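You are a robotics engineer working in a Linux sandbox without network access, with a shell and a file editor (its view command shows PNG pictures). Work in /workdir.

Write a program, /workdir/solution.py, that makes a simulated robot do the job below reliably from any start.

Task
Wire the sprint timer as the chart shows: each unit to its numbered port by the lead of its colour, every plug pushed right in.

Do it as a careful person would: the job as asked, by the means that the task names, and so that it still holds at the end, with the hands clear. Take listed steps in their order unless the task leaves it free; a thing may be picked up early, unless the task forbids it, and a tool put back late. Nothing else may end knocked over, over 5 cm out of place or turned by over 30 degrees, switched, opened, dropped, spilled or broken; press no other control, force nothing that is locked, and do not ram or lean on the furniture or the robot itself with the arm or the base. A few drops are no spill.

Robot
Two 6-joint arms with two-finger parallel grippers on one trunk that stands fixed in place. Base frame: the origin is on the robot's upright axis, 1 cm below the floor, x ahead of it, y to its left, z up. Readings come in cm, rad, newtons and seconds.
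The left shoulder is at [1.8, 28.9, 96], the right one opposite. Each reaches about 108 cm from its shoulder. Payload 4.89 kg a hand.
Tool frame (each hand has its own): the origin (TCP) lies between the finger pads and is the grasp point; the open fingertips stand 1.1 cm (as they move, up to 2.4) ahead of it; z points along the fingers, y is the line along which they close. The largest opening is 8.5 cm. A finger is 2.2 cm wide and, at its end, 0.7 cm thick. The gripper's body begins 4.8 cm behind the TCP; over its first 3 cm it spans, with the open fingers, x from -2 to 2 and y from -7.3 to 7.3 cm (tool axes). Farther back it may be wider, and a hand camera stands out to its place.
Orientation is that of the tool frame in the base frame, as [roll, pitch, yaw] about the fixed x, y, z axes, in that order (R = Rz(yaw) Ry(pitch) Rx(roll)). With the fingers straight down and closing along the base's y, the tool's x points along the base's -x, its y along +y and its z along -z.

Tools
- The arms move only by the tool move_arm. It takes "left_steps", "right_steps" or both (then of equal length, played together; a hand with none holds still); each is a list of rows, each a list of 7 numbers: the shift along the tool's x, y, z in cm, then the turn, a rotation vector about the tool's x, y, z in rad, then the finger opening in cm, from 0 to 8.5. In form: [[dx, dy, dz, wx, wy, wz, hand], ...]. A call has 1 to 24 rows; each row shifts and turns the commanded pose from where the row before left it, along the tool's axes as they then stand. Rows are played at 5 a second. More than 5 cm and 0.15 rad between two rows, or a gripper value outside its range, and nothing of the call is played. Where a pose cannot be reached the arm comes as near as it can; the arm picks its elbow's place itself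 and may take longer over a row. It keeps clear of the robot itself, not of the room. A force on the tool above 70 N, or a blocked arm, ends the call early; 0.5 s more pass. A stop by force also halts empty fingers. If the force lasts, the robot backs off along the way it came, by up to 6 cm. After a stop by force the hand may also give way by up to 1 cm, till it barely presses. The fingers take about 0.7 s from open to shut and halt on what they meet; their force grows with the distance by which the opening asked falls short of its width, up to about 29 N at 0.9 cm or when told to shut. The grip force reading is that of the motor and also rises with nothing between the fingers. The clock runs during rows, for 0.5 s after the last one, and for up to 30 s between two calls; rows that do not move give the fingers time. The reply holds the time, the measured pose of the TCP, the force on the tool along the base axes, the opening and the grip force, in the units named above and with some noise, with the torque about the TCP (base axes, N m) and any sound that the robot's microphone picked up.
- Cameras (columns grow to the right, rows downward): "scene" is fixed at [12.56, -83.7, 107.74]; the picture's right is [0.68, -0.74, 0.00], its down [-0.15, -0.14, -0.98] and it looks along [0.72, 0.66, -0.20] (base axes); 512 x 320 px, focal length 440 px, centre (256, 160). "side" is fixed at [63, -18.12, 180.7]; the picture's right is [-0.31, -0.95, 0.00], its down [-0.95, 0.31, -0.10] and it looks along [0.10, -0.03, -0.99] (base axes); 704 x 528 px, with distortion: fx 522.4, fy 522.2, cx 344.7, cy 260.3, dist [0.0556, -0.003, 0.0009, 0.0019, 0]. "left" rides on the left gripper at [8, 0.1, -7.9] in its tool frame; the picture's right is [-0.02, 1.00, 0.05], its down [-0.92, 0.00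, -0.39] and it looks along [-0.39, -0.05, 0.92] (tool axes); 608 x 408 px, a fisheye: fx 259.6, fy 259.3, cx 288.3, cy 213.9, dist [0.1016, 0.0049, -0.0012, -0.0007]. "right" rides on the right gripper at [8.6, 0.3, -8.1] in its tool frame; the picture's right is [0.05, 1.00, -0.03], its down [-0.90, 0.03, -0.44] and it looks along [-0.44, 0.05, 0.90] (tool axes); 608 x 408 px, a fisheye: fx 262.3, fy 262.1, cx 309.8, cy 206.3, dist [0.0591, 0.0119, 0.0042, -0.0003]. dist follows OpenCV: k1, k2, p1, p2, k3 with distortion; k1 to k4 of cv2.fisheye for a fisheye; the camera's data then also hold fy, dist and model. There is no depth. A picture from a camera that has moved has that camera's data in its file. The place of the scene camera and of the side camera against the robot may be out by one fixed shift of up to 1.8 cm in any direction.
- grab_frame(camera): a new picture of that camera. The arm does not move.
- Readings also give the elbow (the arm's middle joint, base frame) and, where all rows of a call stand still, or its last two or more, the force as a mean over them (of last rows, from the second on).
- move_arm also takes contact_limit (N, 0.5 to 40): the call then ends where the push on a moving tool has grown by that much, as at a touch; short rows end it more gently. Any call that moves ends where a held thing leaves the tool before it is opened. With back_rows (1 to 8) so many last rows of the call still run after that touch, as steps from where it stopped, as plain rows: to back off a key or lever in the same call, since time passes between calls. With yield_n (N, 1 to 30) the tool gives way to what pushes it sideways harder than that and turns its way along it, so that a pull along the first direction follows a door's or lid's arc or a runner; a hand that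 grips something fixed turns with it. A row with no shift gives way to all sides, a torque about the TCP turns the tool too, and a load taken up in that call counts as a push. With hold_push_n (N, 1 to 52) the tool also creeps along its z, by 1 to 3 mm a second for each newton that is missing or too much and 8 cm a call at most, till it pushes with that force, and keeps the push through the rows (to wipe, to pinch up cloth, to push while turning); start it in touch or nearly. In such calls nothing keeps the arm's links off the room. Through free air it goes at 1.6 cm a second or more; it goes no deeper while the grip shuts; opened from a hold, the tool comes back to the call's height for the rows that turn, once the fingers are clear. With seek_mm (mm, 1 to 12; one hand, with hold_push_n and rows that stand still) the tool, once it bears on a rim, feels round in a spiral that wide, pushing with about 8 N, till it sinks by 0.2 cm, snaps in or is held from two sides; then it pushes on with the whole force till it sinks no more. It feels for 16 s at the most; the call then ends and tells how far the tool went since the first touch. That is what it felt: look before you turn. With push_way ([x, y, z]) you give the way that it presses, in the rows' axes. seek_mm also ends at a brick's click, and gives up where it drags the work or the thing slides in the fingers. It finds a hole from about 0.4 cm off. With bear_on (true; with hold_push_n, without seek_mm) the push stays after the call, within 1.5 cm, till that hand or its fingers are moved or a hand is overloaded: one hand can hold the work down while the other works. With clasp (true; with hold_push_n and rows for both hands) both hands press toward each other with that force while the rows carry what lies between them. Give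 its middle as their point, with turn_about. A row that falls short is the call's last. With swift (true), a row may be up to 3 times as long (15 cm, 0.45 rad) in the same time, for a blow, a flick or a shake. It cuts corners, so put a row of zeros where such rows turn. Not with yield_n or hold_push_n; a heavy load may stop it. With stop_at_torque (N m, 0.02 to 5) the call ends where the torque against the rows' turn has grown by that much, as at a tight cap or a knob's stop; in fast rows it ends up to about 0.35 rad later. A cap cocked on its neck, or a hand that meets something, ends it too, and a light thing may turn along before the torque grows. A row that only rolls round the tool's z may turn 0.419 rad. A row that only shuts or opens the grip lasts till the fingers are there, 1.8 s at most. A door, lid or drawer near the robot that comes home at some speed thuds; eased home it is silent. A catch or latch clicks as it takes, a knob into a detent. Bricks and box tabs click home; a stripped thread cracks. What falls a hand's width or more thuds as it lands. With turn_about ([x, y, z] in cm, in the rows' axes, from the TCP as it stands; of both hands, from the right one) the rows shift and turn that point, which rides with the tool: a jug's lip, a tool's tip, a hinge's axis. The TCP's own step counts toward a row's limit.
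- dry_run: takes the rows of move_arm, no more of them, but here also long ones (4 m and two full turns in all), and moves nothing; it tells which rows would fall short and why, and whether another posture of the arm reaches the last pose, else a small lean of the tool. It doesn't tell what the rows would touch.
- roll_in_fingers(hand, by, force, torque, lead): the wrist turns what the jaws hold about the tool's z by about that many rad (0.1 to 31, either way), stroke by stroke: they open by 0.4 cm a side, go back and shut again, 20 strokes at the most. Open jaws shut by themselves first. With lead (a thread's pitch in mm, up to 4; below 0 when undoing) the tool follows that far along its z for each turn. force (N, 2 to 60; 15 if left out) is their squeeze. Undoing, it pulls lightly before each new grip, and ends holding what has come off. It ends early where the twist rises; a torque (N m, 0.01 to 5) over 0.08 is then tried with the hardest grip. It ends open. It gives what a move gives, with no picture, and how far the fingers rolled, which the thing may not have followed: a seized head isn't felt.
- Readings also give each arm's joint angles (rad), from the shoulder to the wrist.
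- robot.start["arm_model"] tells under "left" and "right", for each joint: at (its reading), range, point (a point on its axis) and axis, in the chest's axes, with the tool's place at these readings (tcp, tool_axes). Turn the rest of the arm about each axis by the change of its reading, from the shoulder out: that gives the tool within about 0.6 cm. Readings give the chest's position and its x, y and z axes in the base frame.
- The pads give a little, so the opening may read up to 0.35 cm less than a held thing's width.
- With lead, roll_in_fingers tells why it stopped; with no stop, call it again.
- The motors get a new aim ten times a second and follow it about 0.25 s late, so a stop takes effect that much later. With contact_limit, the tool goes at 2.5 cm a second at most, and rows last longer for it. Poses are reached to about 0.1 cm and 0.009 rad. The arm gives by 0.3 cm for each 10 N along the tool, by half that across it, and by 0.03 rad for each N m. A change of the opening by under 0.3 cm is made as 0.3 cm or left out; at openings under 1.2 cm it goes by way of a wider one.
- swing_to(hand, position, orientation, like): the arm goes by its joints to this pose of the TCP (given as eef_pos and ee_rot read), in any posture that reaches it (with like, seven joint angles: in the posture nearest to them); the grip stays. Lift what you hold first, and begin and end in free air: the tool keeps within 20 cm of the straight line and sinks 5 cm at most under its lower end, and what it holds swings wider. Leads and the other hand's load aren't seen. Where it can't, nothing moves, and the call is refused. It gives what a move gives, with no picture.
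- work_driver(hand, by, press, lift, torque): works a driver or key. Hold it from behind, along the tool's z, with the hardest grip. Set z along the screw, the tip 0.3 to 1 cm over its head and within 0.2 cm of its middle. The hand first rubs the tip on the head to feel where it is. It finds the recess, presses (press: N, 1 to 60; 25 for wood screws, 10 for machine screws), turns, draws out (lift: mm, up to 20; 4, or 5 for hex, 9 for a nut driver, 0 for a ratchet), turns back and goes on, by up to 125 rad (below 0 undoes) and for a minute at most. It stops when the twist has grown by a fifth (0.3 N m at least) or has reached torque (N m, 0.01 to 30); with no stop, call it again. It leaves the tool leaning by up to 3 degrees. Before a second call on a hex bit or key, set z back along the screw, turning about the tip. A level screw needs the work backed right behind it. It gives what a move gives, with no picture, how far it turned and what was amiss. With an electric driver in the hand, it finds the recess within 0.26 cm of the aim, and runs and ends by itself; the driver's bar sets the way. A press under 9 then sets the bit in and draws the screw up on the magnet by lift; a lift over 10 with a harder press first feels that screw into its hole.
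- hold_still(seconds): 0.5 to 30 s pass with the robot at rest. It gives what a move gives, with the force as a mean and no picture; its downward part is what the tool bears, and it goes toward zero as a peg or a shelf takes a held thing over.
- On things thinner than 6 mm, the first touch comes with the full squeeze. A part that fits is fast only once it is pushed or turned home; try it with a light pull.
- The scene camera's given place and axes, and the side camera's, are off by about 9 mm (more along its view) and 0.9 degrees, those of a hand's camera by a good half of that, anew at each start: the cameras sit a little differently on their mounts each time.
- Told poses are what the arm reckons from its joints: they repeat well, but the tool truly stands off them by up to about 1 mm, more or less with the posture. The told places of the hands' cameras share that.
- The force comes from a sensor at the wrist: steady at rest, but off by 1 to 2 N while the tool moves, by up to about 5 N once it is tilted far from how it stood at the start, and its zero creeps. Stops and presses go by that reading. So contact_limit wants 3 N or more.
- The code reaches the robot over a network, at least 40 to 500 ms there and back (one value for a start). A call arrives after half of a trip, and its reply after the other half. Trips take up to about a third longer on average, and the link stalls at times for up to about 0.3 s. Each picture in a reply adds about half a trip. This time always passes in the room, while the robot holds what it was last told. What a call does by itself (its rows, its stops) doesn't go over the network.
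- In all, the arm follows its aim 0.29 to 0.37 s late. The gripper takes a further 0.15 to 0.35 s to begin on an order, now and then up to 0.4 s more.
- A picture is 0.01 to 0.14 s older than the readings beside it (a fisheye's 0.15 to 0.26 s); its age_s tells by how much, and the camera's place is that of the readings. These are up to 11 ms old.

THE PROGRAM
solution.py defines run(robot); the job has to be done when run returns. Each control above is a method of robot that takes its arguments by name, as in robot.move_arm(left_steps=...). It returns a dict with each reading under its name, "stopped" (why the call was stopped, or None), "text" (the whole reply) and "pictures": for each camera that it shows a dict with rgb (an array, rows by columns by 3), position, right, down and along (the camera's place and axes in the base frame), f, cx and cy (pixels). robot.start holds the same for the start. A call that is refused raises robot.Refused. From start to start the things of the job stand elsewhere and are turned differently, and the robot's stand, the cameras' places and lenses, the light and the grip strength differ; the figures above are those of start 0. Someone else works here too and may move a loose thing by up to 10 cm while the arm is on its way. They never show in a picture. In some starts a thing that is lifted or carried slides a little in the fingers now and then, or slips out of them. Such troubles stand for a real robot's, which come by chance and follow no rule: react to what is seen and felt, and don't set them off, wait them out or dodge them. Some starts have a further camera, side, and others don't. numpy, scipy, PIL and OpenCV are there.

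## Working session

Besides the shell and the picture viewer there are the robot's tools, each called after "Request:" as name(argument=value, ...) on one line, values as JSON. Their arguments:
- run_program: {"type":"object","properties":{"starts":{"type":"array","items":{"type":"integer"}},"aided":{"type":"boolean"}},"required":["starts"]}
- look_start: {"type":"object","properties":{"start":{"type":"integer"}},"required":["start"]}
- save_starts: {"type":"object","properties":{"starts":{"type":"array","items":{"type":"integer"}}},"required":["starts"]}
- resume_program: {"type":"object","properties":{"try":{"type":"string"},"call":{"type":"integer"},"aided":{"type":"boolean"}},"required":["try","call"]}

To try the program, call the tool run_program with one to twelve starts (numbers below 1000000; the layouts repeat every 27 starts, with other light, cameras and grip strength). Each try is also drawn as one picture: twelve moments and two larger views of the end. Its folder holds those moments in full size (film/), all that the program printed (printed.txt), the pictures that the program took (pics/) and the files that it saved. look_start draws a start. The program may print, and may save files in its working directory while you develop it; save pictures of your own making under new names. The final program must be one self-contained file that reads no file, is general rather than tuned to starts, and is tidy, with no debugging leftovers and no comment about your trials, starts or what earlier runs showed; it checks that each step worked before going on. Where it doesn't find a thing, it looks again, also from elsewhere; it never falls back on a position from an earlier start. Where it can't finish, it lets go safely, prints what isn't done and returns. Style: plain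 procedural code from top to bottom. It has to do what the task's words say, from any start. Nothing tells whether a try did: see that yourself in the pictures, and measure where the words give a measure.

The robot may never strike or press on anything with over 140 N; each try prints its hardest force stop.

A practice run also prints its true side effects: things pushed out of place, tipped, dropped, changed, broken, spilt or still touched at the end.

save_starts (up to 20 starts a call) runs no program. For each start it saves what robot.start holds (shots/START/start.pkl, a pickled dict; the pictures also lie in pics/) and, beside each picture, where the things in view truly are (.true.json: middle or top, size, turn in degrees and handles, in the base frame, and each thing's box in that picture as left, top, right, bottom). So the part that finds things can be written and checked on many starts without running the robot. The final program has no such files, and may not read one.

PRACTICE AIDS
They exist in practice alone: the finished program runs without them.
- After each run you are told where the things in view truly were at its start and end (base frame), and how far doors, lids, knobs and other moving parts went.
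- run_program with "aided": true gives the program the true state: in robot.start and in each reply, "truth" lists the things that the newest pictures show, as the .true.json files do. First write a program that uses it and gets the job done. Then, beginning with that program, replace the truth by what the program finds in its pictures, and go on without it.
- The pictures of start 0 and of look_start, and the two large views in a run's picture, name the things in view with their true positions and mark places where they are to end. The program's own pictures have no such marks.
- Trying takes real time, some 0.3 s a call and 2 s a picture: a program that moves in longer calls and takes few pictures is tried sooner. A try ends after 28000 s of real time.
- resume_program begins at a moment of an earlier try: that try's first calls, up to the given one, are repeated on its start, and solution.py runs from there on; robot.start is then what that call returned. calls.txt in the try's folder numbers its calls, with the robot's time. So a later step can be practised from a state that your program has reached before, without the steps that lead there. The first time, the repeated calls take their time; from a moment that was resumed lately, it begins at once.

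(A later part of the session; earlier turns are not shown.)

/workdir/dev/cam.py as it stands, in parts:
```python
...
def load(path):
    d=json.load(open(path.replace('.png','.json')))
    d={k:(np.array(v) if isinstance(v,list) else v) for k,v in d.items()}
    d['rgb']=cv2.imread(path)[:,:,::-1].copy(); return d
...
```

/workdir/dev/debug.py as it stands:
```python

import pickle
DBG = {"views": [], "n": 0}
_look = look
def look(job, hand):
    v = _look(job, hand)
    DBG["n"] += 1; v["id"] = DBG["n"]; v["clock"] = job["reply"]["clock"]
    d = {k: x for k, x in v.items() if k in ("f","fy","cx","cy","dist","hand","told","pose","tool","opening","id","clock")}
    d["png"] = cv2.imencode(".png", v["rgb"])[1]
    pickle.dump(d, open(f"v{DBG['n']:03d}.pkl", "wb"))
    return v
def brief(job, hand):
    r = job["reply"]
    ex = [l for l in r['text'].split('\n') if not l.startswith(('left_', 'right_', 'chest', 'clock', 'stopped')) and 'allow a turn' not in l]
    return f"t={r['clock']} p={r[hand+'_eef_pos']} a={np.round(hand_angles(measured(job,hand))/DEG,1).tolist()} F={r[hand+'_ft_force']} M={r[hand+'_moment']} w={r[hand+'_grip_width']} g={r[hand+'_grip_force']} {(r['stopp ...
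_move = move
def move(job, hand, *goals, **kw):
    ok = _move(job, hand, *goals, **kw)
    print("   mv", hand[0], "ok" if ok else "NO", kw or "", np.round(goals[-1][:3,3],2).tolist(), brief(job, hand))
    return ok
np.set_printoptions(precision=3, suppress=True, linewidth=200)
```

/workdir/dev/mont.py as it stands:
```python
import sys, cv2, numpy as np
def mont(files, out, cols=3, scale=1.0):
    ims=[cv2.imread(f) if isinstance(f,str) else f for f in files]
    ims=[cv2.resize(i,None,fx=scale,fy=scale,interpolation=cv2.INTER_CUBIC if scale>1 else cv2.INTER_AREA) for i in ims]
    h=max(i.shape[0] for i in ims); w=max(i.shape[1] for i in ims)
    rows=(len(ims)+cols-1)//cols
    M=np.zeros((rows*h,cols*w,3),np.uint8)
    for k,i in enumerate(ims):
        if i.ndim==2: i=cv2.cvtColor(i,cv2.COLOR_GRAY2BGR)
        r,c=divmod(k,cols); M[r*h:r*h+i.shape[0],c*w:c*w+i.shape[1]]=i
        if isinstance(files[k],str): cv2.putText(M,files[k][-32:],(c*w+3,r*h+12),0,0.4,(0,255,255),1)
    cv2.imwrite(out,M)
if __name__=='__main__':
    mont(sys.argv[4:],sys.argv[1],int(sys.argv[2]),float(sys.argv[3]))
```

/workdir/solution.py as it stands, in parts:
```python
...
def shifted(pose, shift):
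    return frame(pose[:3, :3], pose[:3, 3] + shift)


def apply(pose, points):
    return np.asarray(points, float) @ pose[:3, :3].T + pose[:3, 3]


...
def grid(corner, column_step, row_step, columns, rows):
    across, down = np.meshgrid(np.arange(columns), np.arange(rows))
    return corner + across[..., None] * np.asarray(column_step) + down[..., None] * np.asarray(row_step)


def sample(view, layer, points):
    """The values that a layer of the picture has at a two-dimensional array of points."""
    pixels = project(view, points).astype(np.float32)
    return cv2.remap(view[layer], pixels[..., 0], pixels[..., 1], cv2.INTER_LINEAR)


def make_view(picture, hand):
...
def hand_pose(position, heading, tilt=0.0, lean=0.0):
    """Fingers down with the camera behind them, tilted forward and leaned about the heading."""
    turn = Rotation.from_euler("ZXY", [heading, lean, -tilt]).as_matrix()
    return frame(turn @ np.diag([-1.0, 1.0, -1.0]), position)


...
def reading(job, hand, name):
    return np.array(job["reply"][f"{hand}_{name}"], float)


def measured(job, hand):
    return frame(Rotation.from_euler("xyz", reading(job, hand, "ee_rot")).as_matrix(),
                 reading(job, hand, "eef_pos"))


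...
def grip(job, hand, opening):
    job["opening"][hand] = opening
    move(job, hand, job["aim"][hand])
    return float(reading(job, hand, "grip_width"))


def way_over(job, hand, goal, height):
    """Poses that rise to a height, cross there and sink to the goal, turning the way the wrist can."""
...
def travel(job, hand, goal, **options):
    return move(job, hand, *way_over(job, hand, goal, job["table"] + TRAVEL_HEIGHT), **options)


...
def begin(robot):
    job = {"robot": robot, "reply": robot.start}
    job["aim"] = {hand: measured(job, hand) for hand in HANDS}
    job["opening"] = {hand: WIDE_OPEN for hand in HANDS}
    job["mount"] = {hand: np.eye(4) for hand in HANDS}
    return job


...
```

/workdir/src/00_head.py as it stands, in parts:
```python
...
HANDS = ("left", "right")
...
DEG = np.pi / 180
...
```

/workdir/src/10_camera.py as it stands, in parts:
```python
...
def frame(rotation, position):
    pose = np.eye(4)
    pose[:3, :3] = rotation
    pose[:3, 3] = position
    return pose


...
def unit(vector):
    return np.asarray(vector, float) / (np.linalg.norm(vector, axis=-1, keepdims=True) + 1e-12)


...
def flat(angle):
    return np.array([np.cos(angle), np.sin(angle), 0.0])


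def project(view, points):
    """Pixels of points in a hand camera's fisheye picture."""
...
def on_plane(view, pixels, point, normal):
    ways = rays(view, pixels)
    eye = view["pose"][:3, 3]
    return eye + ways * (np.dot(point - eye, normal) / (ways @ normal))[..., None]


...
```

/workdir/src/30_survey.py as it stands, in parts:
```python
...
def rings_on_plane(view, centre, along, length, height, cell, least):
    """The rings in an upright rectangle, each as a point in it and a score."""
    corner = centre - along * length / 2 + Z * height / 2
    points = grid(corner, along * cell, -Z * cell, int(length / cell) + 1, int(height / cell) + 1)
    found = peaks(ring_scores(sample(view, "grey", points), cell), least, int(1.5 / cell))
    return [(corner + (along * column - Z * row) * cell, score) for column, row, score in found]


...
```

```bash
cd /workdir; cat >> src/30_survey.py <<'E'


def ring_pixel(view, point, heading, reach):
    """Where the picture shows the ring that is expected at a point, if it shows it well."""
    sight = point - view["pose"][:3, 3]
    if unit(sight) @ flat(heading) < 0.55 or np.linalg.norm(sight) > 42:
        return None
    found = rings_on_plane(view, point, flat(heading - np.pi / 2), 2.4 + 2 * reach, 2.4 + 2 * reach, 0.05, 0.72)
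    return project(view, found[0][0]) if found else None


def calibrate(job, views, points, heading):
    """Fit both cameras' mounts and the sockets, which lie on one level line, to the rings seen."""
    origin = np.mean(points, 0)
    values = np.r_[np.zeros(14), heading, (points - origin) @ flat(heading + np.pi / 2)]

    def unpack(values):
        mounts = {hand: frame(Rotation.from_rotvec(part[3:] / 50).as_matrix(), part[:3])
                  for hand, part in zip(HANDS, values[:12].reshape(2, 6))}
        for view in views:
            view["pose"] = view["told"] @ mounts[view["hand"]]
        middle = origin + values[12] * flat(values[14]) + values[13] * Z
        return mounts, middle + np.outer(values[15:], flat(values[14] + np.pi / 2))

    def misses(values):
        places = unpack(values)[1]
        return np.concatenate([(project(view, places[indices]) - pixels).ravel()
                               for view, indices, pixels in seen] + [values[:12]])

    for reach in (1.6, 0.5):
        places, seen = unpack(values)[1], []
        for view in views:
            pixels = [ring_pixel(view, place, values[14], reach) for place in places]
            indices = [index for index, pixel in enumerate(pixels) if pixel is not None]
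            if indices:
                seen.append((view, indices, np.array([pixels[index] for index in indices])))
        fit = least_squares(misses, values, loss="soft_l1", f_scale=0.7)
        values = fit.x
    job["mount"], places = unpack(values)
    job["seen"] = seen
    return places, values[14], np.sqrt(np.mean(fit.fun ** 2))
E
cat > dev/off.py <<'E'
import glob,pickle,os,json,sys
sys.path.insert(0,'/workdir/dev')
from mont import mont
for f in sorted(glob.glob('/workdir/src/*.py')): exec(compile(open(f).read(),f,'exec'))
np.set_printoptions(precision=3, suppress=True, linewidth=200)
def loadv(f):
    v=pickle.load(open(f,'rb')); v['rgb']=cv2.imdecode(v.pop('png'),1); v['grey']=v['rgb'].mean(2,dtype=np.float32); return v
def loadviews(d): return [loadv(f) for f in sorted(glob.glob(d+'/v*.pkl'))]
def bgr(x): return np.ascontiguousarray(x[:,:,::-1])
E
cat > dev/t_ba.py <<'E'
from off import *
for d in sorted(glob.glob('/workdir/runs/005*')):
    views=loadviews(d); point,heading,middle=pickle.load(open(d+'/row.pkl','rb'))
    along=flat(heading+np.pi/2)
    us=np.sort([(p - point) @ along for v in views[:2] for p, s in rings_on_plane(v, point, along, 130, 5, 0.1, 0.55)])
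    us=[g.mean() for g in np.split(us,np.nonzero(np.diff(us)>2)[0]+1)]
    job={}; t=time.time()
    P,h,rms=calibrate(job,views,point+np.outer(us,along),heading)
    print(d,P.mean(0),h/DEG,rms,time.time()-t); print((P-P.mean(0))@flat(h+np.pi/2))
    for hand in HANDS: print(job['mount'][hand][:3,3],Rotation.from_matrix(job['mount'][hand][:3,:3]).as_rotvec()/DEG)
    print(' '.join(f"{v['id']}:{len(i)}{np.round((on_plane(v,px,P[0],flat(h))-P[i]).mean(0)@np.array([flat(h+np.pi/2),Z]).T,2)}" for v,i,px in job['seen']))
    pickle.dump((job['mount'],P,h),open(d+'/cal.pkl','wb'))
mont([bgr(v['rgb'])[::-1,::-1] for v in views[:12]],'/tmp/a.png',3)
E
cd dev; python3 t_ba.py
```

```text
/workdir/runs/005_start0 [ 89.574 -27.558  78.936] -12.91891424941012 0.17592798804292165 0.399385929107666
[-37.465 -27.973 -18.489 -10.989  -6.591  -2.201   2.195   6.593  10.984  18.485  27.982  37.47 ]
[-0.436 -0.042 -0.256] [ 0.054  0.034 -0.009]
[0.149 0.368 0.197] [ 0.464  0.276 -0.11 ]
1:4[-0.04 -0.02] 2:8[-0.03 -0.01] 5:5[0.01 0.  ] 6:8[0. 0.] 7:5[0.01 0.02] 8:6[-0.02 -0.  ] 9:4[ 0.02 -0.01] 10:4[0.02 0.02] 12:5[0.01 0.01] 13:8[ 0.02 -0.01] 15:6[-0.02 -0.02] 16:4[ 0.02 -0.02] 17:5[-0.01  0.02]
/workdir/runs/005_start16 [80.743 28.823 77.19 ] 13.277723136331712 0.18093427476324853 0.3844749927520752
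[-37.484 -27.978 -18.49  -10.991  -6.601  -2.206   2.192   6.598  10.991  18.496  27.993  37.481]
[ 0.311 -0.32  -0.269] [-0.372 -0.456 -0.08 ]
[ 0.008 -0.512  0.659] [-0.18   0.383  0.166]
1:8[-0.03 -0.02] 2:6[-0.02 -0.02] 4:1[0.01 0.08] 5:6[-0.01  0.  ] 6:8[-0.01  0.02] 8:7[ 0.02 -0.03] 9:6[ 0.01 -0.  ] 10:6[-0.  0.] 12:5[-0.01  0.  ] 13:8[ 0.   -0.01] 15:6[0.01 0.02] 16:6[-0.    0.02] 17:4[-0. -0.]
/workdir/runs/005_start2 [78.453 -3.798 77.837] -0.627460133972553 0.181959415877189 0.38380908966064453
[-37.44  -27.954 -18.479 -10.992  -6.599  -2.202   2.189   6.583  10.977  18.479  27.968  37.47 ]
[-0.768 -0.181  0.527] [-0.129  0.25  -0.287]
[-0.372  0.07  -0.344] [-0.387  0.271  0.161]
1:7[-0.02 -0.02] 2:7[-0.03 -0.01] 3:2[-0.02  0.01] 5:4[0.01 0.03] 6:8[ 0.01 -0.01] 8:4[ 0.02 -0.02] 9:6[-0.01 -0.  ] 10:5[0.   0.02] 11:1[-0.01 -0.03] 12:5[-0.   -0.01] 13:8[0.01 0.01] 15:6[0.01 0.01] 16:6[-0.01  0.  ] 17:4[-0. -0.]
/workdir/runs/005_start20 [ 78.334 -30.301  77.211] -14.657185964324176 0.2958523154905559 0.3330667018890381
[-37.408 -27.923 -18.475 -10.993  -6.608  -2.219   2.178   6.583  10.973  18.466  27.955  37.47 ]
[ 0.362  0.065 -0.587] [-0.384 -0.698  0.146]
[ 0.195 -0.128 -0.863] [-0.042 -0.379  0.602]
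1:4[-0.02  0.01] 2:9[-0.01 -0.02] 5:5[ 0.03 -0.01] 6:8[-0.    0.02] 8:6[-0.04 -0.01] 9:4[0.03 0.02] 10:5[0.03 0.01] 12:5[0.02 0.03] 13:8[ 0.03 -0.01] 15:7[-0.02 -0.04] 16:4[ 0.04 -0.01] 17:5[-0.03  0.03]
```

View /tmp/a.png

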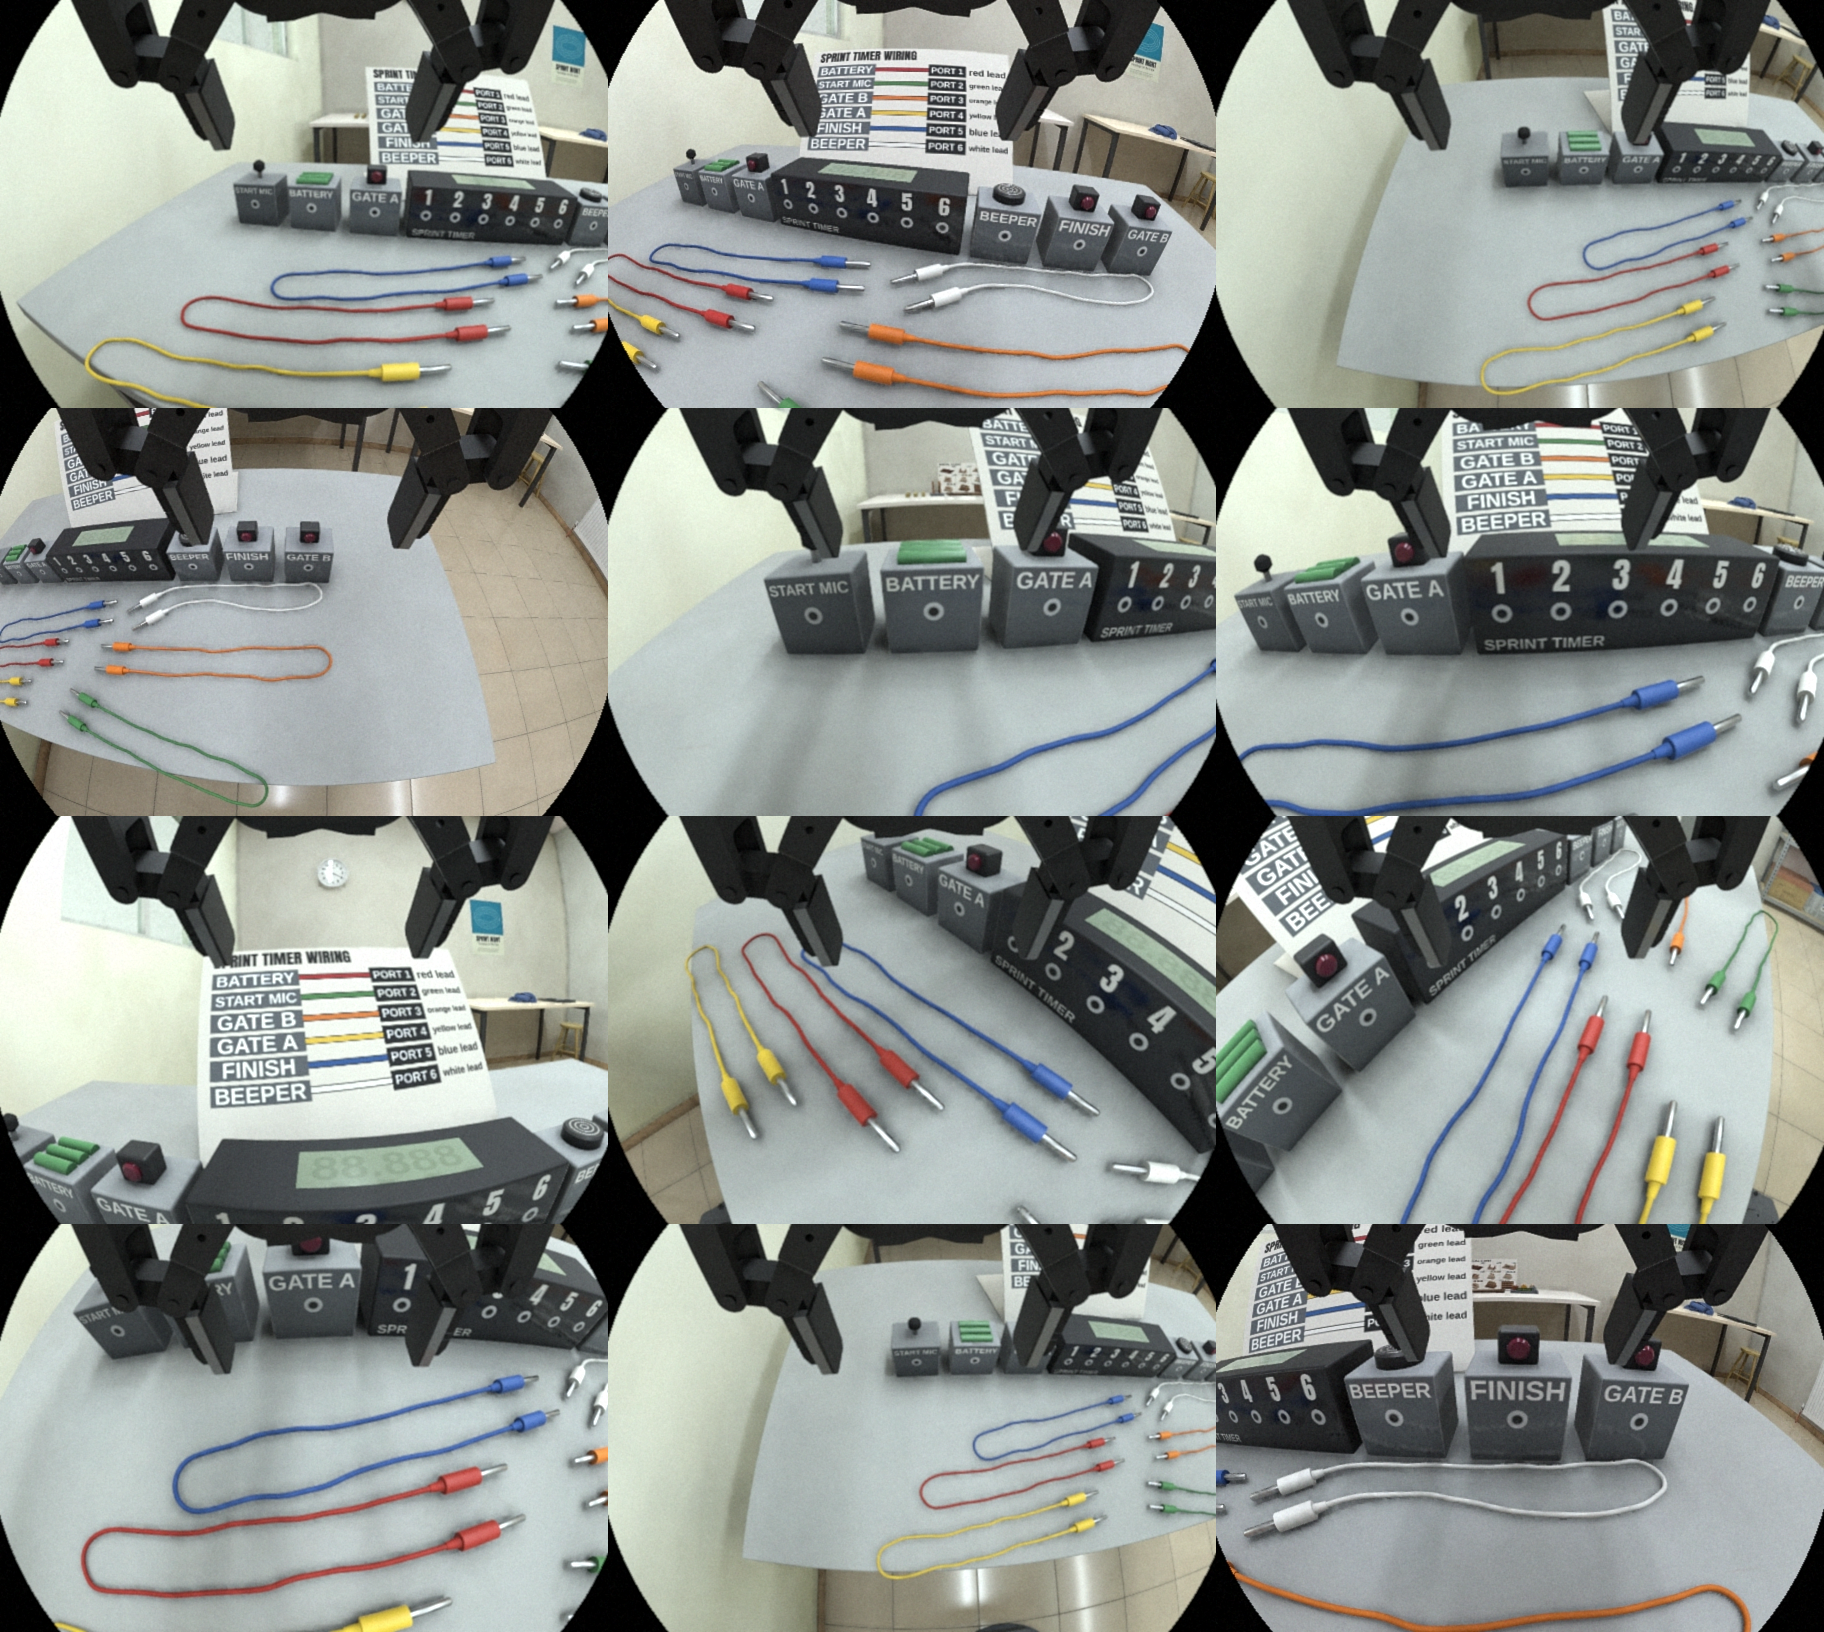

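```bash
cd /workdir; ls src dev; cat >> dev/debug.py <<'E'
import builtins
LOG = open("log.txt", "w", buffering=1)
def print(*a, **k):
    builtins.print(*a, **k, file=LOG)
def say(*a):
    builtins.print(*a); print(*a)
def truth(job, cam="side"):
    r = job["robot"].grab_frame(camera=cam)
    return r.get("truth", [])
E
cat > dev/fixcal.py <<'E'
import pickle,sys,numpy as np
m,P,h=pickle.load(open(sys.argv[1],'rb'))
print(f"CAL=({ {k:v.tolist() for k,v in m.items()} },{P.tolist()},{float(h)})")
E
cat > dev/e4.py <<'E'
def show(job, colour):
    tr = truth(job)
    tr = tr["things"] if isinstance(tr, dict) else tr
    print([(t['centre'], t['yaw'], t['tilt']) for t in tr if t['name'] == colour + ' plug'])
def run(robot):
    job = begin(robot)
    job["mount"] = {k: np.array(v) for k, v in CAL[0].items()}; P = np.array(CAL[1]); h = CAL[2]
    job["table"] = T = 73.8
    travel(job, "right", hand_pose([68, -12, 84], 80 * DEG, 45 * DEG))
    for (x, y, yaw), k, tilt, off in [((64.9, 3.1, -173), 8, 0, 0), ((60.9, 2.5, -172), 10, 20, 0)]:
        if k == 10:
            tr = truth(job, "left"); tr = tr["things"] if isinstance(tr, dict) else tr
            t = [t for t in tr if t['name'] == 'red plug' and t['centre'][2] < 76][0]
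            x, y, yaw = *t['centre'][:2], t['yaw']
        a = (yaw + 90) * DEG
        c = np.array([x, y, T + 0.75]) - flat(a) * 0.8
        job["opening"]["left"] = 3.2
        G = hand_pose([0, 0, 0], a, tilt * DEG)
        depth = 2.42 - (0.55 - 1.1 * np.sin(tilt * DEG)) / np.cos(tilt * DEG)
        G[:3, 3] = c - G[:3, 2] * depth
        travel(job, "left", shifted(G, 3 * Z)); look(job, "left")
        move(job, "left", G, step=0.7); look(job, "left")
        grip(job, "left", 0); look(job, "left")
        move(job, "left", shifted(G, 6 * Z), step=1.5); look(job, "left"); look(job, "right"); show(job, 'red')
        I = hand_pose([0, 0, 0], h, tilt * DEG)
        I[:3, 3] = P[k] - flat(h) * (4.3 + 1.0) - I[:3, 2] * depth
        move(job, "left", *way_over(job, "left", I, T + 9)); look(job, "left"); look(job, "right"); show(job, 'red')
        for i in range(1, 16):
            move(job, "left", shifted(I, flat(h) * 0.3 * i))
            if np.linalg.norm(reading(job, "left", "ft_force")) > 45: break
        look(job, "left"); look(job, "right"); show(job, 'red')
        grip(job, "left", 3.2)
        move(job, "left", shifted(job["aim"]["left"], 6 * Z), step=1.5); look(job, "left"); look(job, "right"); show(job, 'red')
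        travel(job, "left", hand_pose([62, 12, 100], 0))
E
(cat src/*.py dev/debug.py; python3 dev/fixcal.py runs/005_start2/cal.pkl; cat dev/e4.py) > solution.py
```

```text
dev:
cam.py
debug.py
e1.py
e2.py
e3.py
lib0.py
mont.py
off.py
stats_.py
t_ba.py
t_rough.py

src:
00_head.py
10_camera.py
20_arm.py
30_survey.py
```

Request:
run_program(starts=[2], aided=true)

```text
start 2: the program ran to its end; ended at 111 s after 100 calls; force stops 0; side effects: none; picture: runs/006_start2/film.png
truly, at the start (base frame, cm): green lead middle [53.0, -31.4, 74.1]; green plug middle [51.0, -14.0, 74.5], turned 0.0 degrees; green plug middle [55.0, -14.0, 74.5], turned 0.0 degrees; red lead middle [60.5, 19.6, 74.3]; red plug middle [60.9, 2.5, 74.5], turned -172.0 degrees; red plug middle [64.9, 3.1, 74.5], turned -173.0 degrees; yellow lead middle [57.9, 33.0, 74.3]; yellow plug middle [54.0, 16.0, 74.5], turned 175.0 degrees; yellow plug middle [57.6, 15.7, 74.5], turned 175.0 degrees; white lead middle [70.5, -22.9, 74.1]; white plug middle [69.7, -5.5, 74.5], turned -4.0 degrees; white plug middle [73.7, -5.8, 74.5], turned -4.0 degrees; blue lead middle [63.6, 26.9, 74.2]; blue plug middle [70.5, 11.6, 74.5], turned -150.0 degrees; blue plug middle [74.4, 12.5, 74.5], turned -148.0 degrees; orange lead middle [61.0, -25.4, 74.1]
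truly, at the end (base frame, cm): green lead middle [53.0, -31.4, 74.1]; green plug middle [51.0, -14.0, 74.5], turned 0.0 degrees; green plug middle [55.0, -14.0, 74.5], turned 0.0 degrees; red lead middle [64.8, 18.1, 75.1]; red plug middle [78.3, 24.2, 77.8], turned -91.0 degrees; red plug middle [77.9, 7.2, 77.8], turned -91.0 degrees; yellow lead middle [58.0, 33.3, 74.2]; yellow plug middle [53.8, 16.1, 74.5], turned 176.0 degrees; yellow plug middle [64.0, 17.7, 74.8], turned -135.0 degrees; white lead middle [70.5, -22.9, 74.1]; white plug middle [69.7, -5.5, 74.5], turned -4.0 degrees; white plug middle [73.7, -5.8, 74.5], turned -4.0 degrees; blue lead middle [63.6, 27.2, 74.2]; blue plug middle [70.4, 11.5, 74.5], turned -150.0 degrees; blue plug middle [74.2, 12.9, 74.5], turned -149.0 degrees; orange lead middle [61.0, -25.4, 74.1]
```

```bash
cd /workdir; d=$(ls -d runs/* | tail -1); cut -c1-260 $d/log.txt; cat > dev/sv.py <<'E'
from off import *
d=sys.argv[1]; 
if d=='last': d=sorted(glob.glob('/workdir/runs/*'))[-1]
elif not d.startswith('/'): d='/workdir/runs/'+d
cols=int(sys.argv[2]); sc=float(sys.argv[3]); ids=[int(a) for a in sys.argv[4:]]
ims=[]
for i in ids:
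    v=loadv(f'{d}/v{i:03d}.pkl'); im=bgr(v['rgb'][::-1,::-1]); cv2.putText(im,f"{i} {v['hand']} t={v['clock']}",(5,400),0,0.6,(0,255,255),2); ims.append(im)
mont(ims,'/tmp/a.png',cols,sc)
E
cd dev; python3 sv.py last 4 0.8 2 3 4 5 6 7 8 9 10 11 14 15 17 18 19 20
```

```text
   mv r ok  [68.0, -12.0, 84.0] t=3.6 p=[68.06, -12.0, 83.99] a=[80.0, 45.2, 0.0] F=[-0.5, -2.3, 0.8] M=[0.09, -0.06, -0.03] w=8.53 g=0.0  
   mv l ok  [64.8, 3.89, 79.42] t=8.1 p=[64.79, 3.87, 79.45] a=[-82.7, -0.1, -0.2] F=[0.1, 0.0, 0.1] M=[0.0, 0.01, 0.01] w=3.25 g=0.1  
   mv l ok {'step': 0.7} [64.8, 3.89, 76.42] t=11.6 p=[64.79, 3.9, 76.46] a=[-82.7, -0.1, -0.1] F=[0.3, -0.2, 0.0] M=[0.04, 0.05, 0.01] w=3.25 g=0.1  
   mv l ok  [64.8, 3.89, 76.42] t=14.8 p=[64.79, 3.89, 76.47] a=[-83.2, -0.1, -0.1] F=[0.1, 0.0, 0.3] M=[-0.02, 0.03, 0.0] w=1.4 g=27.0  
   mv l ok {'step': 1.5} [64.8, 3.89, 82.42] t=18.1 p=[64.75, 3.92, 82.45] a=[-83.2, -0.1, -0.2] F=[-0.2, 0.4, -0.1] M=[-0.05, -0.04, -0.01] w=1.4 g=26.8  
[([60.9, 2.5, 74.5], -172.0, 90), ([64.9, 3.1, 80.5], -173.0, 90)]
   mv l ok  [73.27, 7.24, 79.71] t=25.0 p=[73.23, 7.23, 79.76] a=[-0.7, -0.1, 0.0] F=[-0.3, 0.5, -0.1] M=[-0.06, -0.05, 0.01] w=1.4 g=27.0  
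[([60.9, 2.5, 74.5], -172.0, 90), ([74.0, 7.2, 77.8], -91.0, 90)]
   mv l ok  [73.57, 7.23, 79.71] t=29.5 p=[73.56, 7.3, 79.76] a=[-0.8, -0.1, 0.0] F=[-0.5, -0.2, -0.6] M=[0.03, -0.08, -0.01] w=1.4 g=26.9  
   mv l ok  [73.87, 7.23, 79.71] t=30.6 p=[73.85, 7.26, 79.72] a=[-0.8, -0.1, 0.0] F=[-0.3, 0.0, -0.4] M=[0.0, -0.04, 0.0] w=1.4 g=26.8  
   mv l ok  [74.17, 7.23, 79.71] t=31.7 p=[74.16, 7.21, 79.74] a=[-0.8, -0.1, 0.0] F=[-0.6, 0.0, -0.8] M=[0.01, -0.09, 0.0] w=1.4 g=26.7  
   mv l ok  [74.47, 7.22, 79.71] t=32.8 p=[74.43, 7.25, 79.74] a=[-0.8, -0.1, 0.0] F=[-0.6, 0.5, -0.2] M=[-0.07, -0.09, 0.0] w=1.4 g=27.0  
   mv l ok  [74.77, 7.22, 79.71] t=33.9 p=[74.75, 7.24, 79.77] a=[-0.8, -0.1, -0.1] F=[-0.2, -0.4, 0.1] M=[-0.03, -0.1, -0.02] w=1.4 g=26.7  
   mv l ok  [75.07, 7.22, 79.71] t=35.0 p=[75.02, 7.21, 79.76] a=[-0.8, -0.1, 0.0] F=[-0.3, -0.1, -0.2] M=[0.01, -0.05, -0.01] w=1.4 g=26.8  
   mv l ok  [75.37, 7.21, 79.71] t=36.0 p=[75.26, 7.25, 79.76] a=[-0.9, -0.1, -0.1] F=[-1.9, -1.1, -0.3] M=[-0.02, 0.0, -0.05] w=1.4 g=27.2  
   mv l ok  [75.67, 7.21, 79.71] t=37.1 p=[75.41, 7.23, 79.77] a=[-0.9, -0.3, -0.1] F=[-6.3, -1.2, 0.9] M=[-0.06, -0.03, -0.07] w=1.4 g=27.0  
   mv l ok  [75.97, 7.21, 79.71] t=38.2 p=[75.77, 7.22, 79.78] a=[-0.9, -0.3, -0.1] F=[-5.8, -1.1, 0.4] M=[-0.03, 0.0, -0.05] w=1.4 g=26.9  
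   mv l ok  [76.27, 7.2, 79.71] t=39.3 p=[76.0, 7.23, 79.75] a=[-0.9, -0.3, -0.1] F=[-6.1, -1.3, 1.3] M=[-0.03, -0.01, -0.05] w=1.4 g=26.2  
   mv l ok  [76.57, 7.2, 79.71] t=40.4 p=[76.15, 7.21, 79.8] a=[-0.8, -0.6, 0.0] F=[-13.5, -0.1, 2.9] M=[0.02, 0.04, 0.0] w=1.4 g=26.9  
   mv l ok  [76.87, 7.2, 79.71] t=41.5 p=[76.29, 7.18, 79.8] a=[-0.7, -0.8, 0.1] F=[-20.5, 1.4, 5.4] M=[0.07, 0.1, 0.05] w=1.4 g=26.9  
   mv l ok  [77.17, 7.19, 79.71] t=42.6 p=[76.58, 7.18, 79.77] a=[-0.7, -0.9, 0.1] F=[-17.0, 1.6, 3.1] M=[-0.01, 0.14, 0.04] w=1.4 g=26.8  
   mv l ok  [77.47, 7.19, 79.71] t=43.7 p=[76.94, 7.19, 79.75] a=[-0.7, -0.8, 0.1] F=[-16.6, 1.7, 3.2] M=[-0.03, 0.16, 0.04] w=1.4 g=26.7  
   mv l ok  [77.77, 7.19, 79.71] t=44.8 p=[77.13, 7.2, 79.72] a=[-0.7, -0.4, 0.0] F=[-20.4, 2.3, 3.8] M=[0.01, 0.34, 0.0] w=1.4 g=27.0  
[([60.9, 2.5, 74.5], -172.0, 90), ([77.9, 7.2, 77.8], -91.0, 91)]
   mv l ok  [77.77, 7.19, 79.71] t=50.1 p=[77.12, 7.21, 79.72] a=[-0.6, -0.5, -0.1] F=[-0.2, -0.2, -0.5] M=[0.02, -0.02, 0.0] w=3.16 g=0.1  
   mv l ok {'step': 1.5} [77.77, 7.19, 85.71] t=52.0 p=[77.72, 7.22, 85.7] a=[-0.6, 0.0, -0.2] F=[0.0, 0.1, -0.5] M=[-0.02, 0.0, 0.0] w=3.16 g=0.0  
[([60.9, 2.5, 74.5], -172.0, 90), ([77.9, 7.2, 77.8], -91.0, 91)]
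   mv l ok  [62.0, 12.0, 100.0] t=57.7 p=[61.96, 12.02, 100.06] a=[-0.2, -0.1, -0.2] F=[0.5, -0.5, -0.4] M=[0.08, 0.07, 0.01] w=3.16 g=0.0  
   mv l ok  [60.68, 4.05, 79.65] t=61.7 p=[60.68, 4.05, 79.76] a=[-81.9, 20.2, -0.0] F=[-1.4, 0.3, -0.3] M=[-0.06, -0.18, 0.05] w=3.16 g=0.0  
   mv l ok {'step': 0.7} [60.68, 4.05, 76.65] t=65.2 p=[60.66, 4.05, 76.68] a=[-81.9, 20.2, -0.0] F=[-1.6, 0.1, -0.3] M=[-0.05, -0.19, 0.08] w=3.16 g=0.1  
   mv l ok  [60.68, 4.05, 76.65] t=68.2 p=[60.65, 4.06, 76.67] a=[-81.8, 20.2, -0.0] F=[-1.5, 0.1, -0.4] M=[-0.07, -0.19, 0.07] w=1.4 g=26.5  
   mv l ok {'step': 1.5} [60.68, 4.05, 82.65] t=71.4 p=[60.65, 4.06, 82.69] a=[-81.8, 20.2, -0.0] F=[-1.5, 0.1, -1.3] M=[-0.09, -0.19, 0.05] w=1.4 g=26.9  
[([60.9, 2.5, 80.6], -171.0, 90), ([77.9, 7.2, 77.8], -91.0, 91)]
   mv l ok  [72.7, 24.23, 79.94] t=78.3 p=[72.67, 24.26, 80.01] a=[-0.7, 20.1, -0.0] F=[0.4, 0.4, 0.1] M=[-0.07, 0.07, -0.02] w=1.4 g=26.7  
[([74.3, 24.3, 77.9], -91.0, 90), ([77.9, 7.2, 77.8], -91.0, 91)]
   mv l ok  [73.0, 24.23, 79.94] t=82.9 p=[72.96, 24.31, 79.99] a=[-0.8, 20.0, -0.1] F=[0.0, 0.1, 0.1] M=[-0.04, 0.03, -0.01] w=1.4 g=27.1  
   mv l ok  [73.3, 24.23, 79.94] t=84.0 p=[73.23, 24.23, 79.97] a=[-0.8, 20.0, -0.1] F=[-0.3, 0.2, 0.0] M=[-0.06, -0.01, -0.02] w=1.4 g=26.9  
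   mv l ok  [73.6, 24.22, 79.94] t=85.1 p=[73.54, 24.3, 79.97] a=[-0.8, 20.0, -0.1] F=[0.0, 0.2, 0.2] M=[-0.06, 0.04, -0.02] w=1.4 g=26.9  
   mv l ok  [73.9, 24.22, 79.94] t=86.2 p=[73.85, 24.24, 79.95] a=[-0.8, 20.0, -0.1] F=[-0.2, 0.1, 0.0] M=[-0.06, 0.0, -0.01] w=1.4 g=26.6  
   mv l ok  [74.2, 24.22, 79.94] t=87.2 p=[74.14, 24.24, 79.94] a=[-0.8, 20.0, -0.1] F=[-0.3, -1.0, 0.1] M=[-0.08, 0.01, -0.07] w=1.4 g=26.9  
   mv l ok  [74.5, 24.21, 79.94] t=88.3 p=[74.45, 24.22, 79.97] a=[-0.7, 20.0, -0.1] F=[0.0, 0.2, -0.2] M=[-0.07, 0.04, -0.02] w=1.4 g=27.3  
   mv l ok  [74.8, 24.21, 79.94] t=89.4 p=[74.7, 24.22, 79.95] a=[-0.8, 20.0, -0.1] F=[-1.6, -0.6, 0.5] M=[-0.11, 0.07, -0.08] w=1.4 g=27.0  
   mv l ok  [75.1, 24.21, 79.94] t=90.5 p=[74.88, 24.23, 79.98] a=[-0.8, 19.9, -0.1] F=[-4.9, -1.8, 0.8] M=[-0.05, 0.05, -0.08] w=1.4 g=26.7  
   mv l ok  [75.4, 24.21, 79.94] t=91.6 p=[75.22, 24.23, 79.96] a=[-0.8, 19.9, -0.1] F=[-3.6, -1.7, 0.6] M=[-0.06, 0.08, -0.08] w=1.4 g=26.3  
   mv l ok  [75.7, 24.2, 79.94] t=92.7 p=[75.49, 24.23, 79.95] a=[-0.8, 19.8, -0.1] F=[-6.3, -1.3, 1.2] M=[-0.07, 0.01, -0.09] w=1.4 g=27.1  
   mv l ok  [76.0, 24.2, 79.94] t=93.8 p=[75.62, 24.21, 79.95] a=[-0.8, 19.6, -0.1] F=[-9.8, -1.1, 1.5] M=[-0.06, 0.09, -0.06] w=1.4 g=26.9  
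   mv l ok  [76.3, 24.2, 79.94] t=94.9 p=[75.91, 24.21, 79.95] a=[-0.8, 19.4, -0.1] F=[-10.5, -0.2, 0.7] M=[-0.09, 0.18, -0.05] w=1.4 g=26.9  
   mv l ok  [76.6, 24.19, 79.94] t=96.0 p=[76.25, 24.23, 79.93] a=[-0.8, 19.5, -0.1] F=[-9.9, -0.6, 1.3] M=[-0.03, 0.19, -0.03] w=1.4 g=27.0  
   mv l ok  [76.9, 24.19, 79.94] t=97.1 p=[76.5, 24.2, 79.91] a=[-0.9, 19.5, -0.1] F=[-10.4, -0.7, 1.5] M=[-0.05, 0.15, -0.04] w=1.4 g=26.7  
   mv l ok  [77.2, 24.19, 79.94] t=98.2 p=[76.73, 24.19, 79.96] a=[-0.7, 19.3, -0.1] F=[-13.4, -0.2, 0.4] M=[-0.08, 0.22, -0.03] w=1.4 g=27.0  ['heard: snap']
[([78.3, 24.2, 77.8], -91.0, 90), ([77.9, 7.2, 77.8], -91.0, 90)]
   mv l ok  [77.2, 24.19, 79.94] t=103.7 p=[76.73, 24.18, 79.97] a=[-0.8, 19.2, -0.1] F=[-0.4, 0.4, 0.1] M=[-0.08, -0.01, -0.03] w=3.16 g=0.1  
   mv l ok {'step': 1.5} [77.2, 24.19, 85.94] t=105.4 p=[77.08, 24.25, 86.03] a=[-0.8, 20.0, -0.2] F=[0.2, 0.1, -0.5] M=[-0.02, 0.02, -0.04] w=3.16 g=0.2  
[([78.3, 24.2, 77.8], -91.0, 90), ([77.9, 7.2, 77.8], -91.0, 90)]
   mv l ok  [62.0, 12.0, 100.0] t=111.3 p=[61.93, 12.05, 100.08] a=[-0.2, 0.2, 0.2] F=[0.4, 0.2, -0.8] M=[-0.02, 0.07, 0.0] w=3.16 g=0.0  
```

View /tmp/a.png

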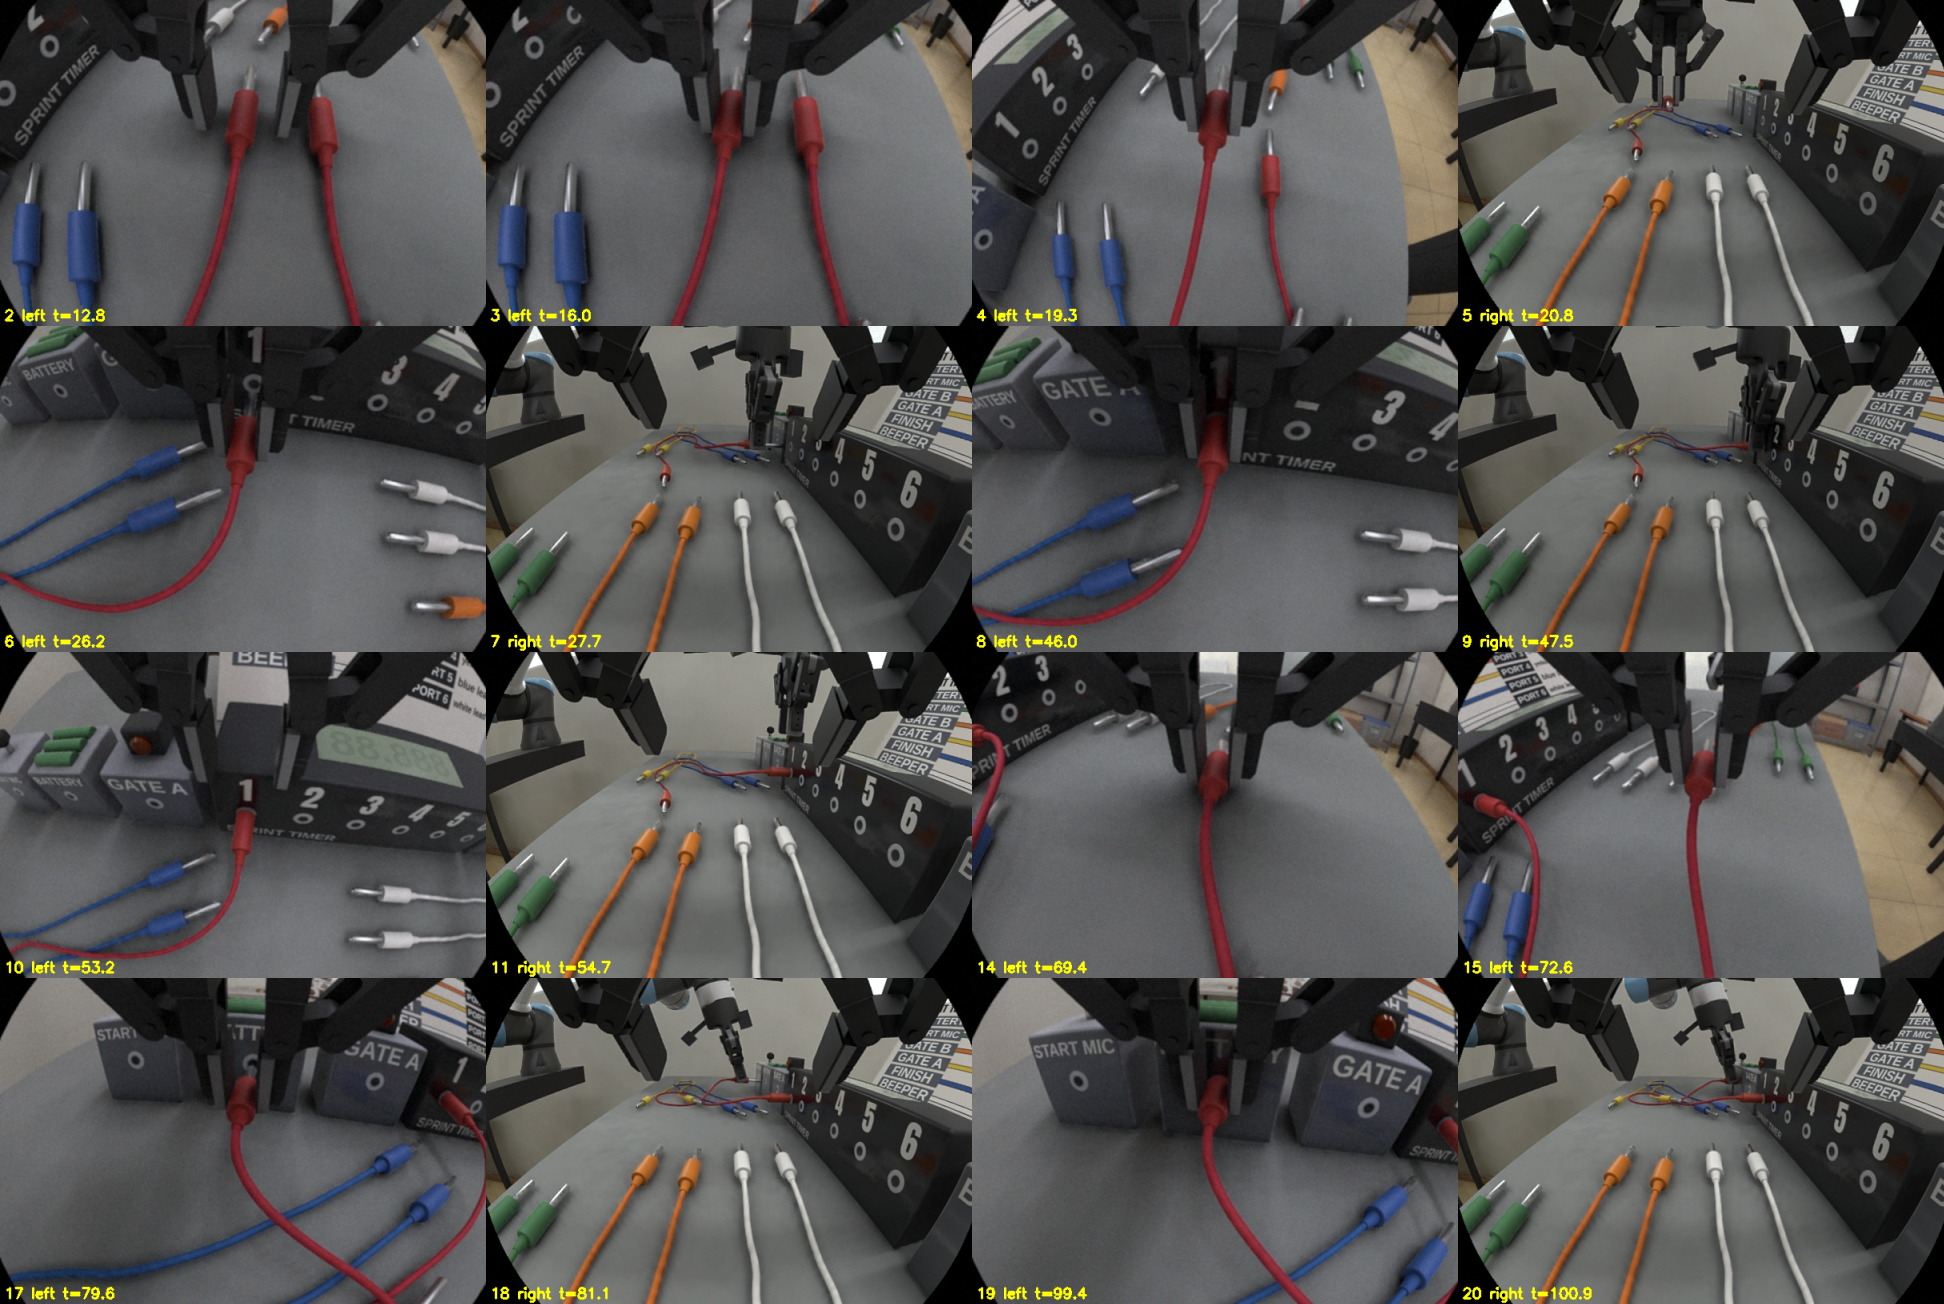

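```bash
cd /workdir; cat > dev/t_grip.py <<'E'
from off import *
import cam
m,P,h=pickle.load(open('/workdir/runs/005_start2/cal.pkl','rb'))
def gridded(im,x0,z0,c):
    im=bgr(np.clip(255*(im/255.)**0.55,0,255).astype(np.uint8))
    for k in range(-30,30,2):
        a=int((k-x0)/c); b=int((k-z0)/c)
        cv2.line(im,(a,0),(a,2000),(0,160,0) if k else (0,0,255),1); cv2.line(im,(0,b),(2000,b),(0,160,0) if k else (0,0,255),1)
        cv2.putText(im,str(k),(a+2,12),0,0.45,(0,255,255)); cv2.putText(im,str(k),(2,b-2),0,0.45,(0,255,255))
    return im
ims=[]
d=pickle.load(open('/workdir/runs/003_start2/s011_right_other.pkl','rb'))
v=make_view(d['reply']['pictures']['right'],'right'); v['pose']=v['told']@m['right']
T=measured({'reply':d['last']},'left')
c=0.035
ims.append(gridded(sample(v,'rgb',apply(T,grid(np.array([-9,0,-15]),[c,0,0],[0,0,c],660,540))),-9,-15,c))
v=loadv('/workdir/runs/006_start2/v005.pkl'); T=hand_pose([64.75,3.92,82.45],-83.2*DEG)
ims.append(gridded(sample(v,'rgb',apply(T,grid(np.array([-1,-9,-15]),[0,c,0],[0,0,c],560,540))),-9,-15,c))
v=loadv('/workdir/runs/006_start2/v007.pkl'); T=hand_pose([73.23,7.23,79.76],-0.7*DEG)
ims.append(gridded(sample(v,'rgb',apply(T,grid(np.array([-9,0,-15]),[c,0,0],[0,0,c],660,540))),-9,-15,c))
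c=0.015
for f,(x,y,yaw) in [('006_start2/v002',(70.5,11.6,-150)),('006_start2/v008',(70.5,11.6,-150)),('006_start2/v006',(69.7,-5.5,-4))]:
    v=loadv(f'/workdir/runs/{f}.pkl'); a=flat((yaw+90)*DEG); b=np.cross(Z,a)
    ims.append(gridded(sample(v,'rgb',grid(np.array([x,y,74.55])-5*a-3*b,a*c,b*c,660,400)),-5,-3,c))
mont(ims,'/tmp/a.png',3)
E
cat > dev/e5.py <<'E'
def plugs(job, colour):
    tr = truth(job, "left")
    return [t for t in tr if t['name'] == colour + ' plug']
def show(job, colour):
    print([(t['centre'], t['yaw'], t['tilt']) for t in plugs(job, colour)])
def run(robot):
    job = begin(robot)
    job["mount"] = {k: np.array(v) for k, v in CAL[0].items()}; P = np.array(CAL[1]); h = CAL[2]
    job["table"] = T = 73.8
    travel(job, "right", hand_pose([55, -45, 105], 0))
    for (x, y, yaw), col, k, tilt, off in [((64.9, 3.1, -173), 'red', 8, 0, (0,0.15,0)), ((60.9, 2.5, -172), 'red', 7, 10, (0,0,0.2)),
            ((69.7, -5.5, -4), 'white', 3, 10, (0,0.3,0)), ((55,-14,0),'green',4,10,(0,0,-0.35)), ((51,-14,0),'green',5,10,(0,0,0.6))]:
        print('=====', col, off)
        a = (yaw + 90) * DEG
        c = np.array([x, y, T + 0.75]) - flat(a) * 1.2
        job["opening"]["left"] = 3.2
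        G = hand_pose([0, 0, 0], a, tilt * DEG)
        depth = 2.42 - (0.55 - 1.1 * np.sin(tilt * DEG)) / np.cos(tilt * DEG)
        G[:3, 3] = c - G[:3, 2] * depth
        travel(job, "left", shifted(G, 3 * Z))
        move(job, "left", G, step=0.7)
        grip(job, "left", 0)
        I = hand_pose([0, 0, 0], h, tilt * DEG)
        I[:3, 3] = P[k] - flat(h) * (4.7 + 0.5) - I[:3, 2] * depth + off
        move(job, "left", *way_over(job, "left", I, T + 11)); look(job, "left"); show(job, col)
        move(job, "left", shifted(I, flat(h) * 1.3), step=0.1, contact_limit=5); show(job, col)
        if job['reply']['stopped']:
            look(job, "left")
            job['reply'] = robot.move_arm(left_steps=[[0]*7]*3, hold_push_n=25, seek_mm=7, push_way=[float(v) for v in I[:3,:3].T @ flat(h)])
            print(brief(job, 'left')); job['aim']['left'] = measured(job, 'left'); show(job, col)
        else:
            move(job, "left", shifted(I, flat(h) * 3.6), step=0.2, contact_limit=35)
            for i in range(1, 7):
                move(job, "left", shifted(I, flat(h) * (3.6 + 0.25 * i)))
                if np.linalg.norm(reading(job, "left", "ft_force")) > 50: break
        look(job, "left"); show(job, col)
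        grip(job, "left", 3.2)
        move(job, "left", shifted(job["aim"]["left"], 6 * Z - flat(h)*2), step=1.5); look(job, "left"); show(job, col)
    travel(job, "left", hand_pose([62, 0, 100], 0)); look(job, 'left')
E
(cat src/*.py dev/debug.py; python3 dev/fixcal.py runs/005_start2/cal.pkl; cat dev/e5.py) > solution.py; cd dev; python3 t_grip.py
```

```text
(no output)
```

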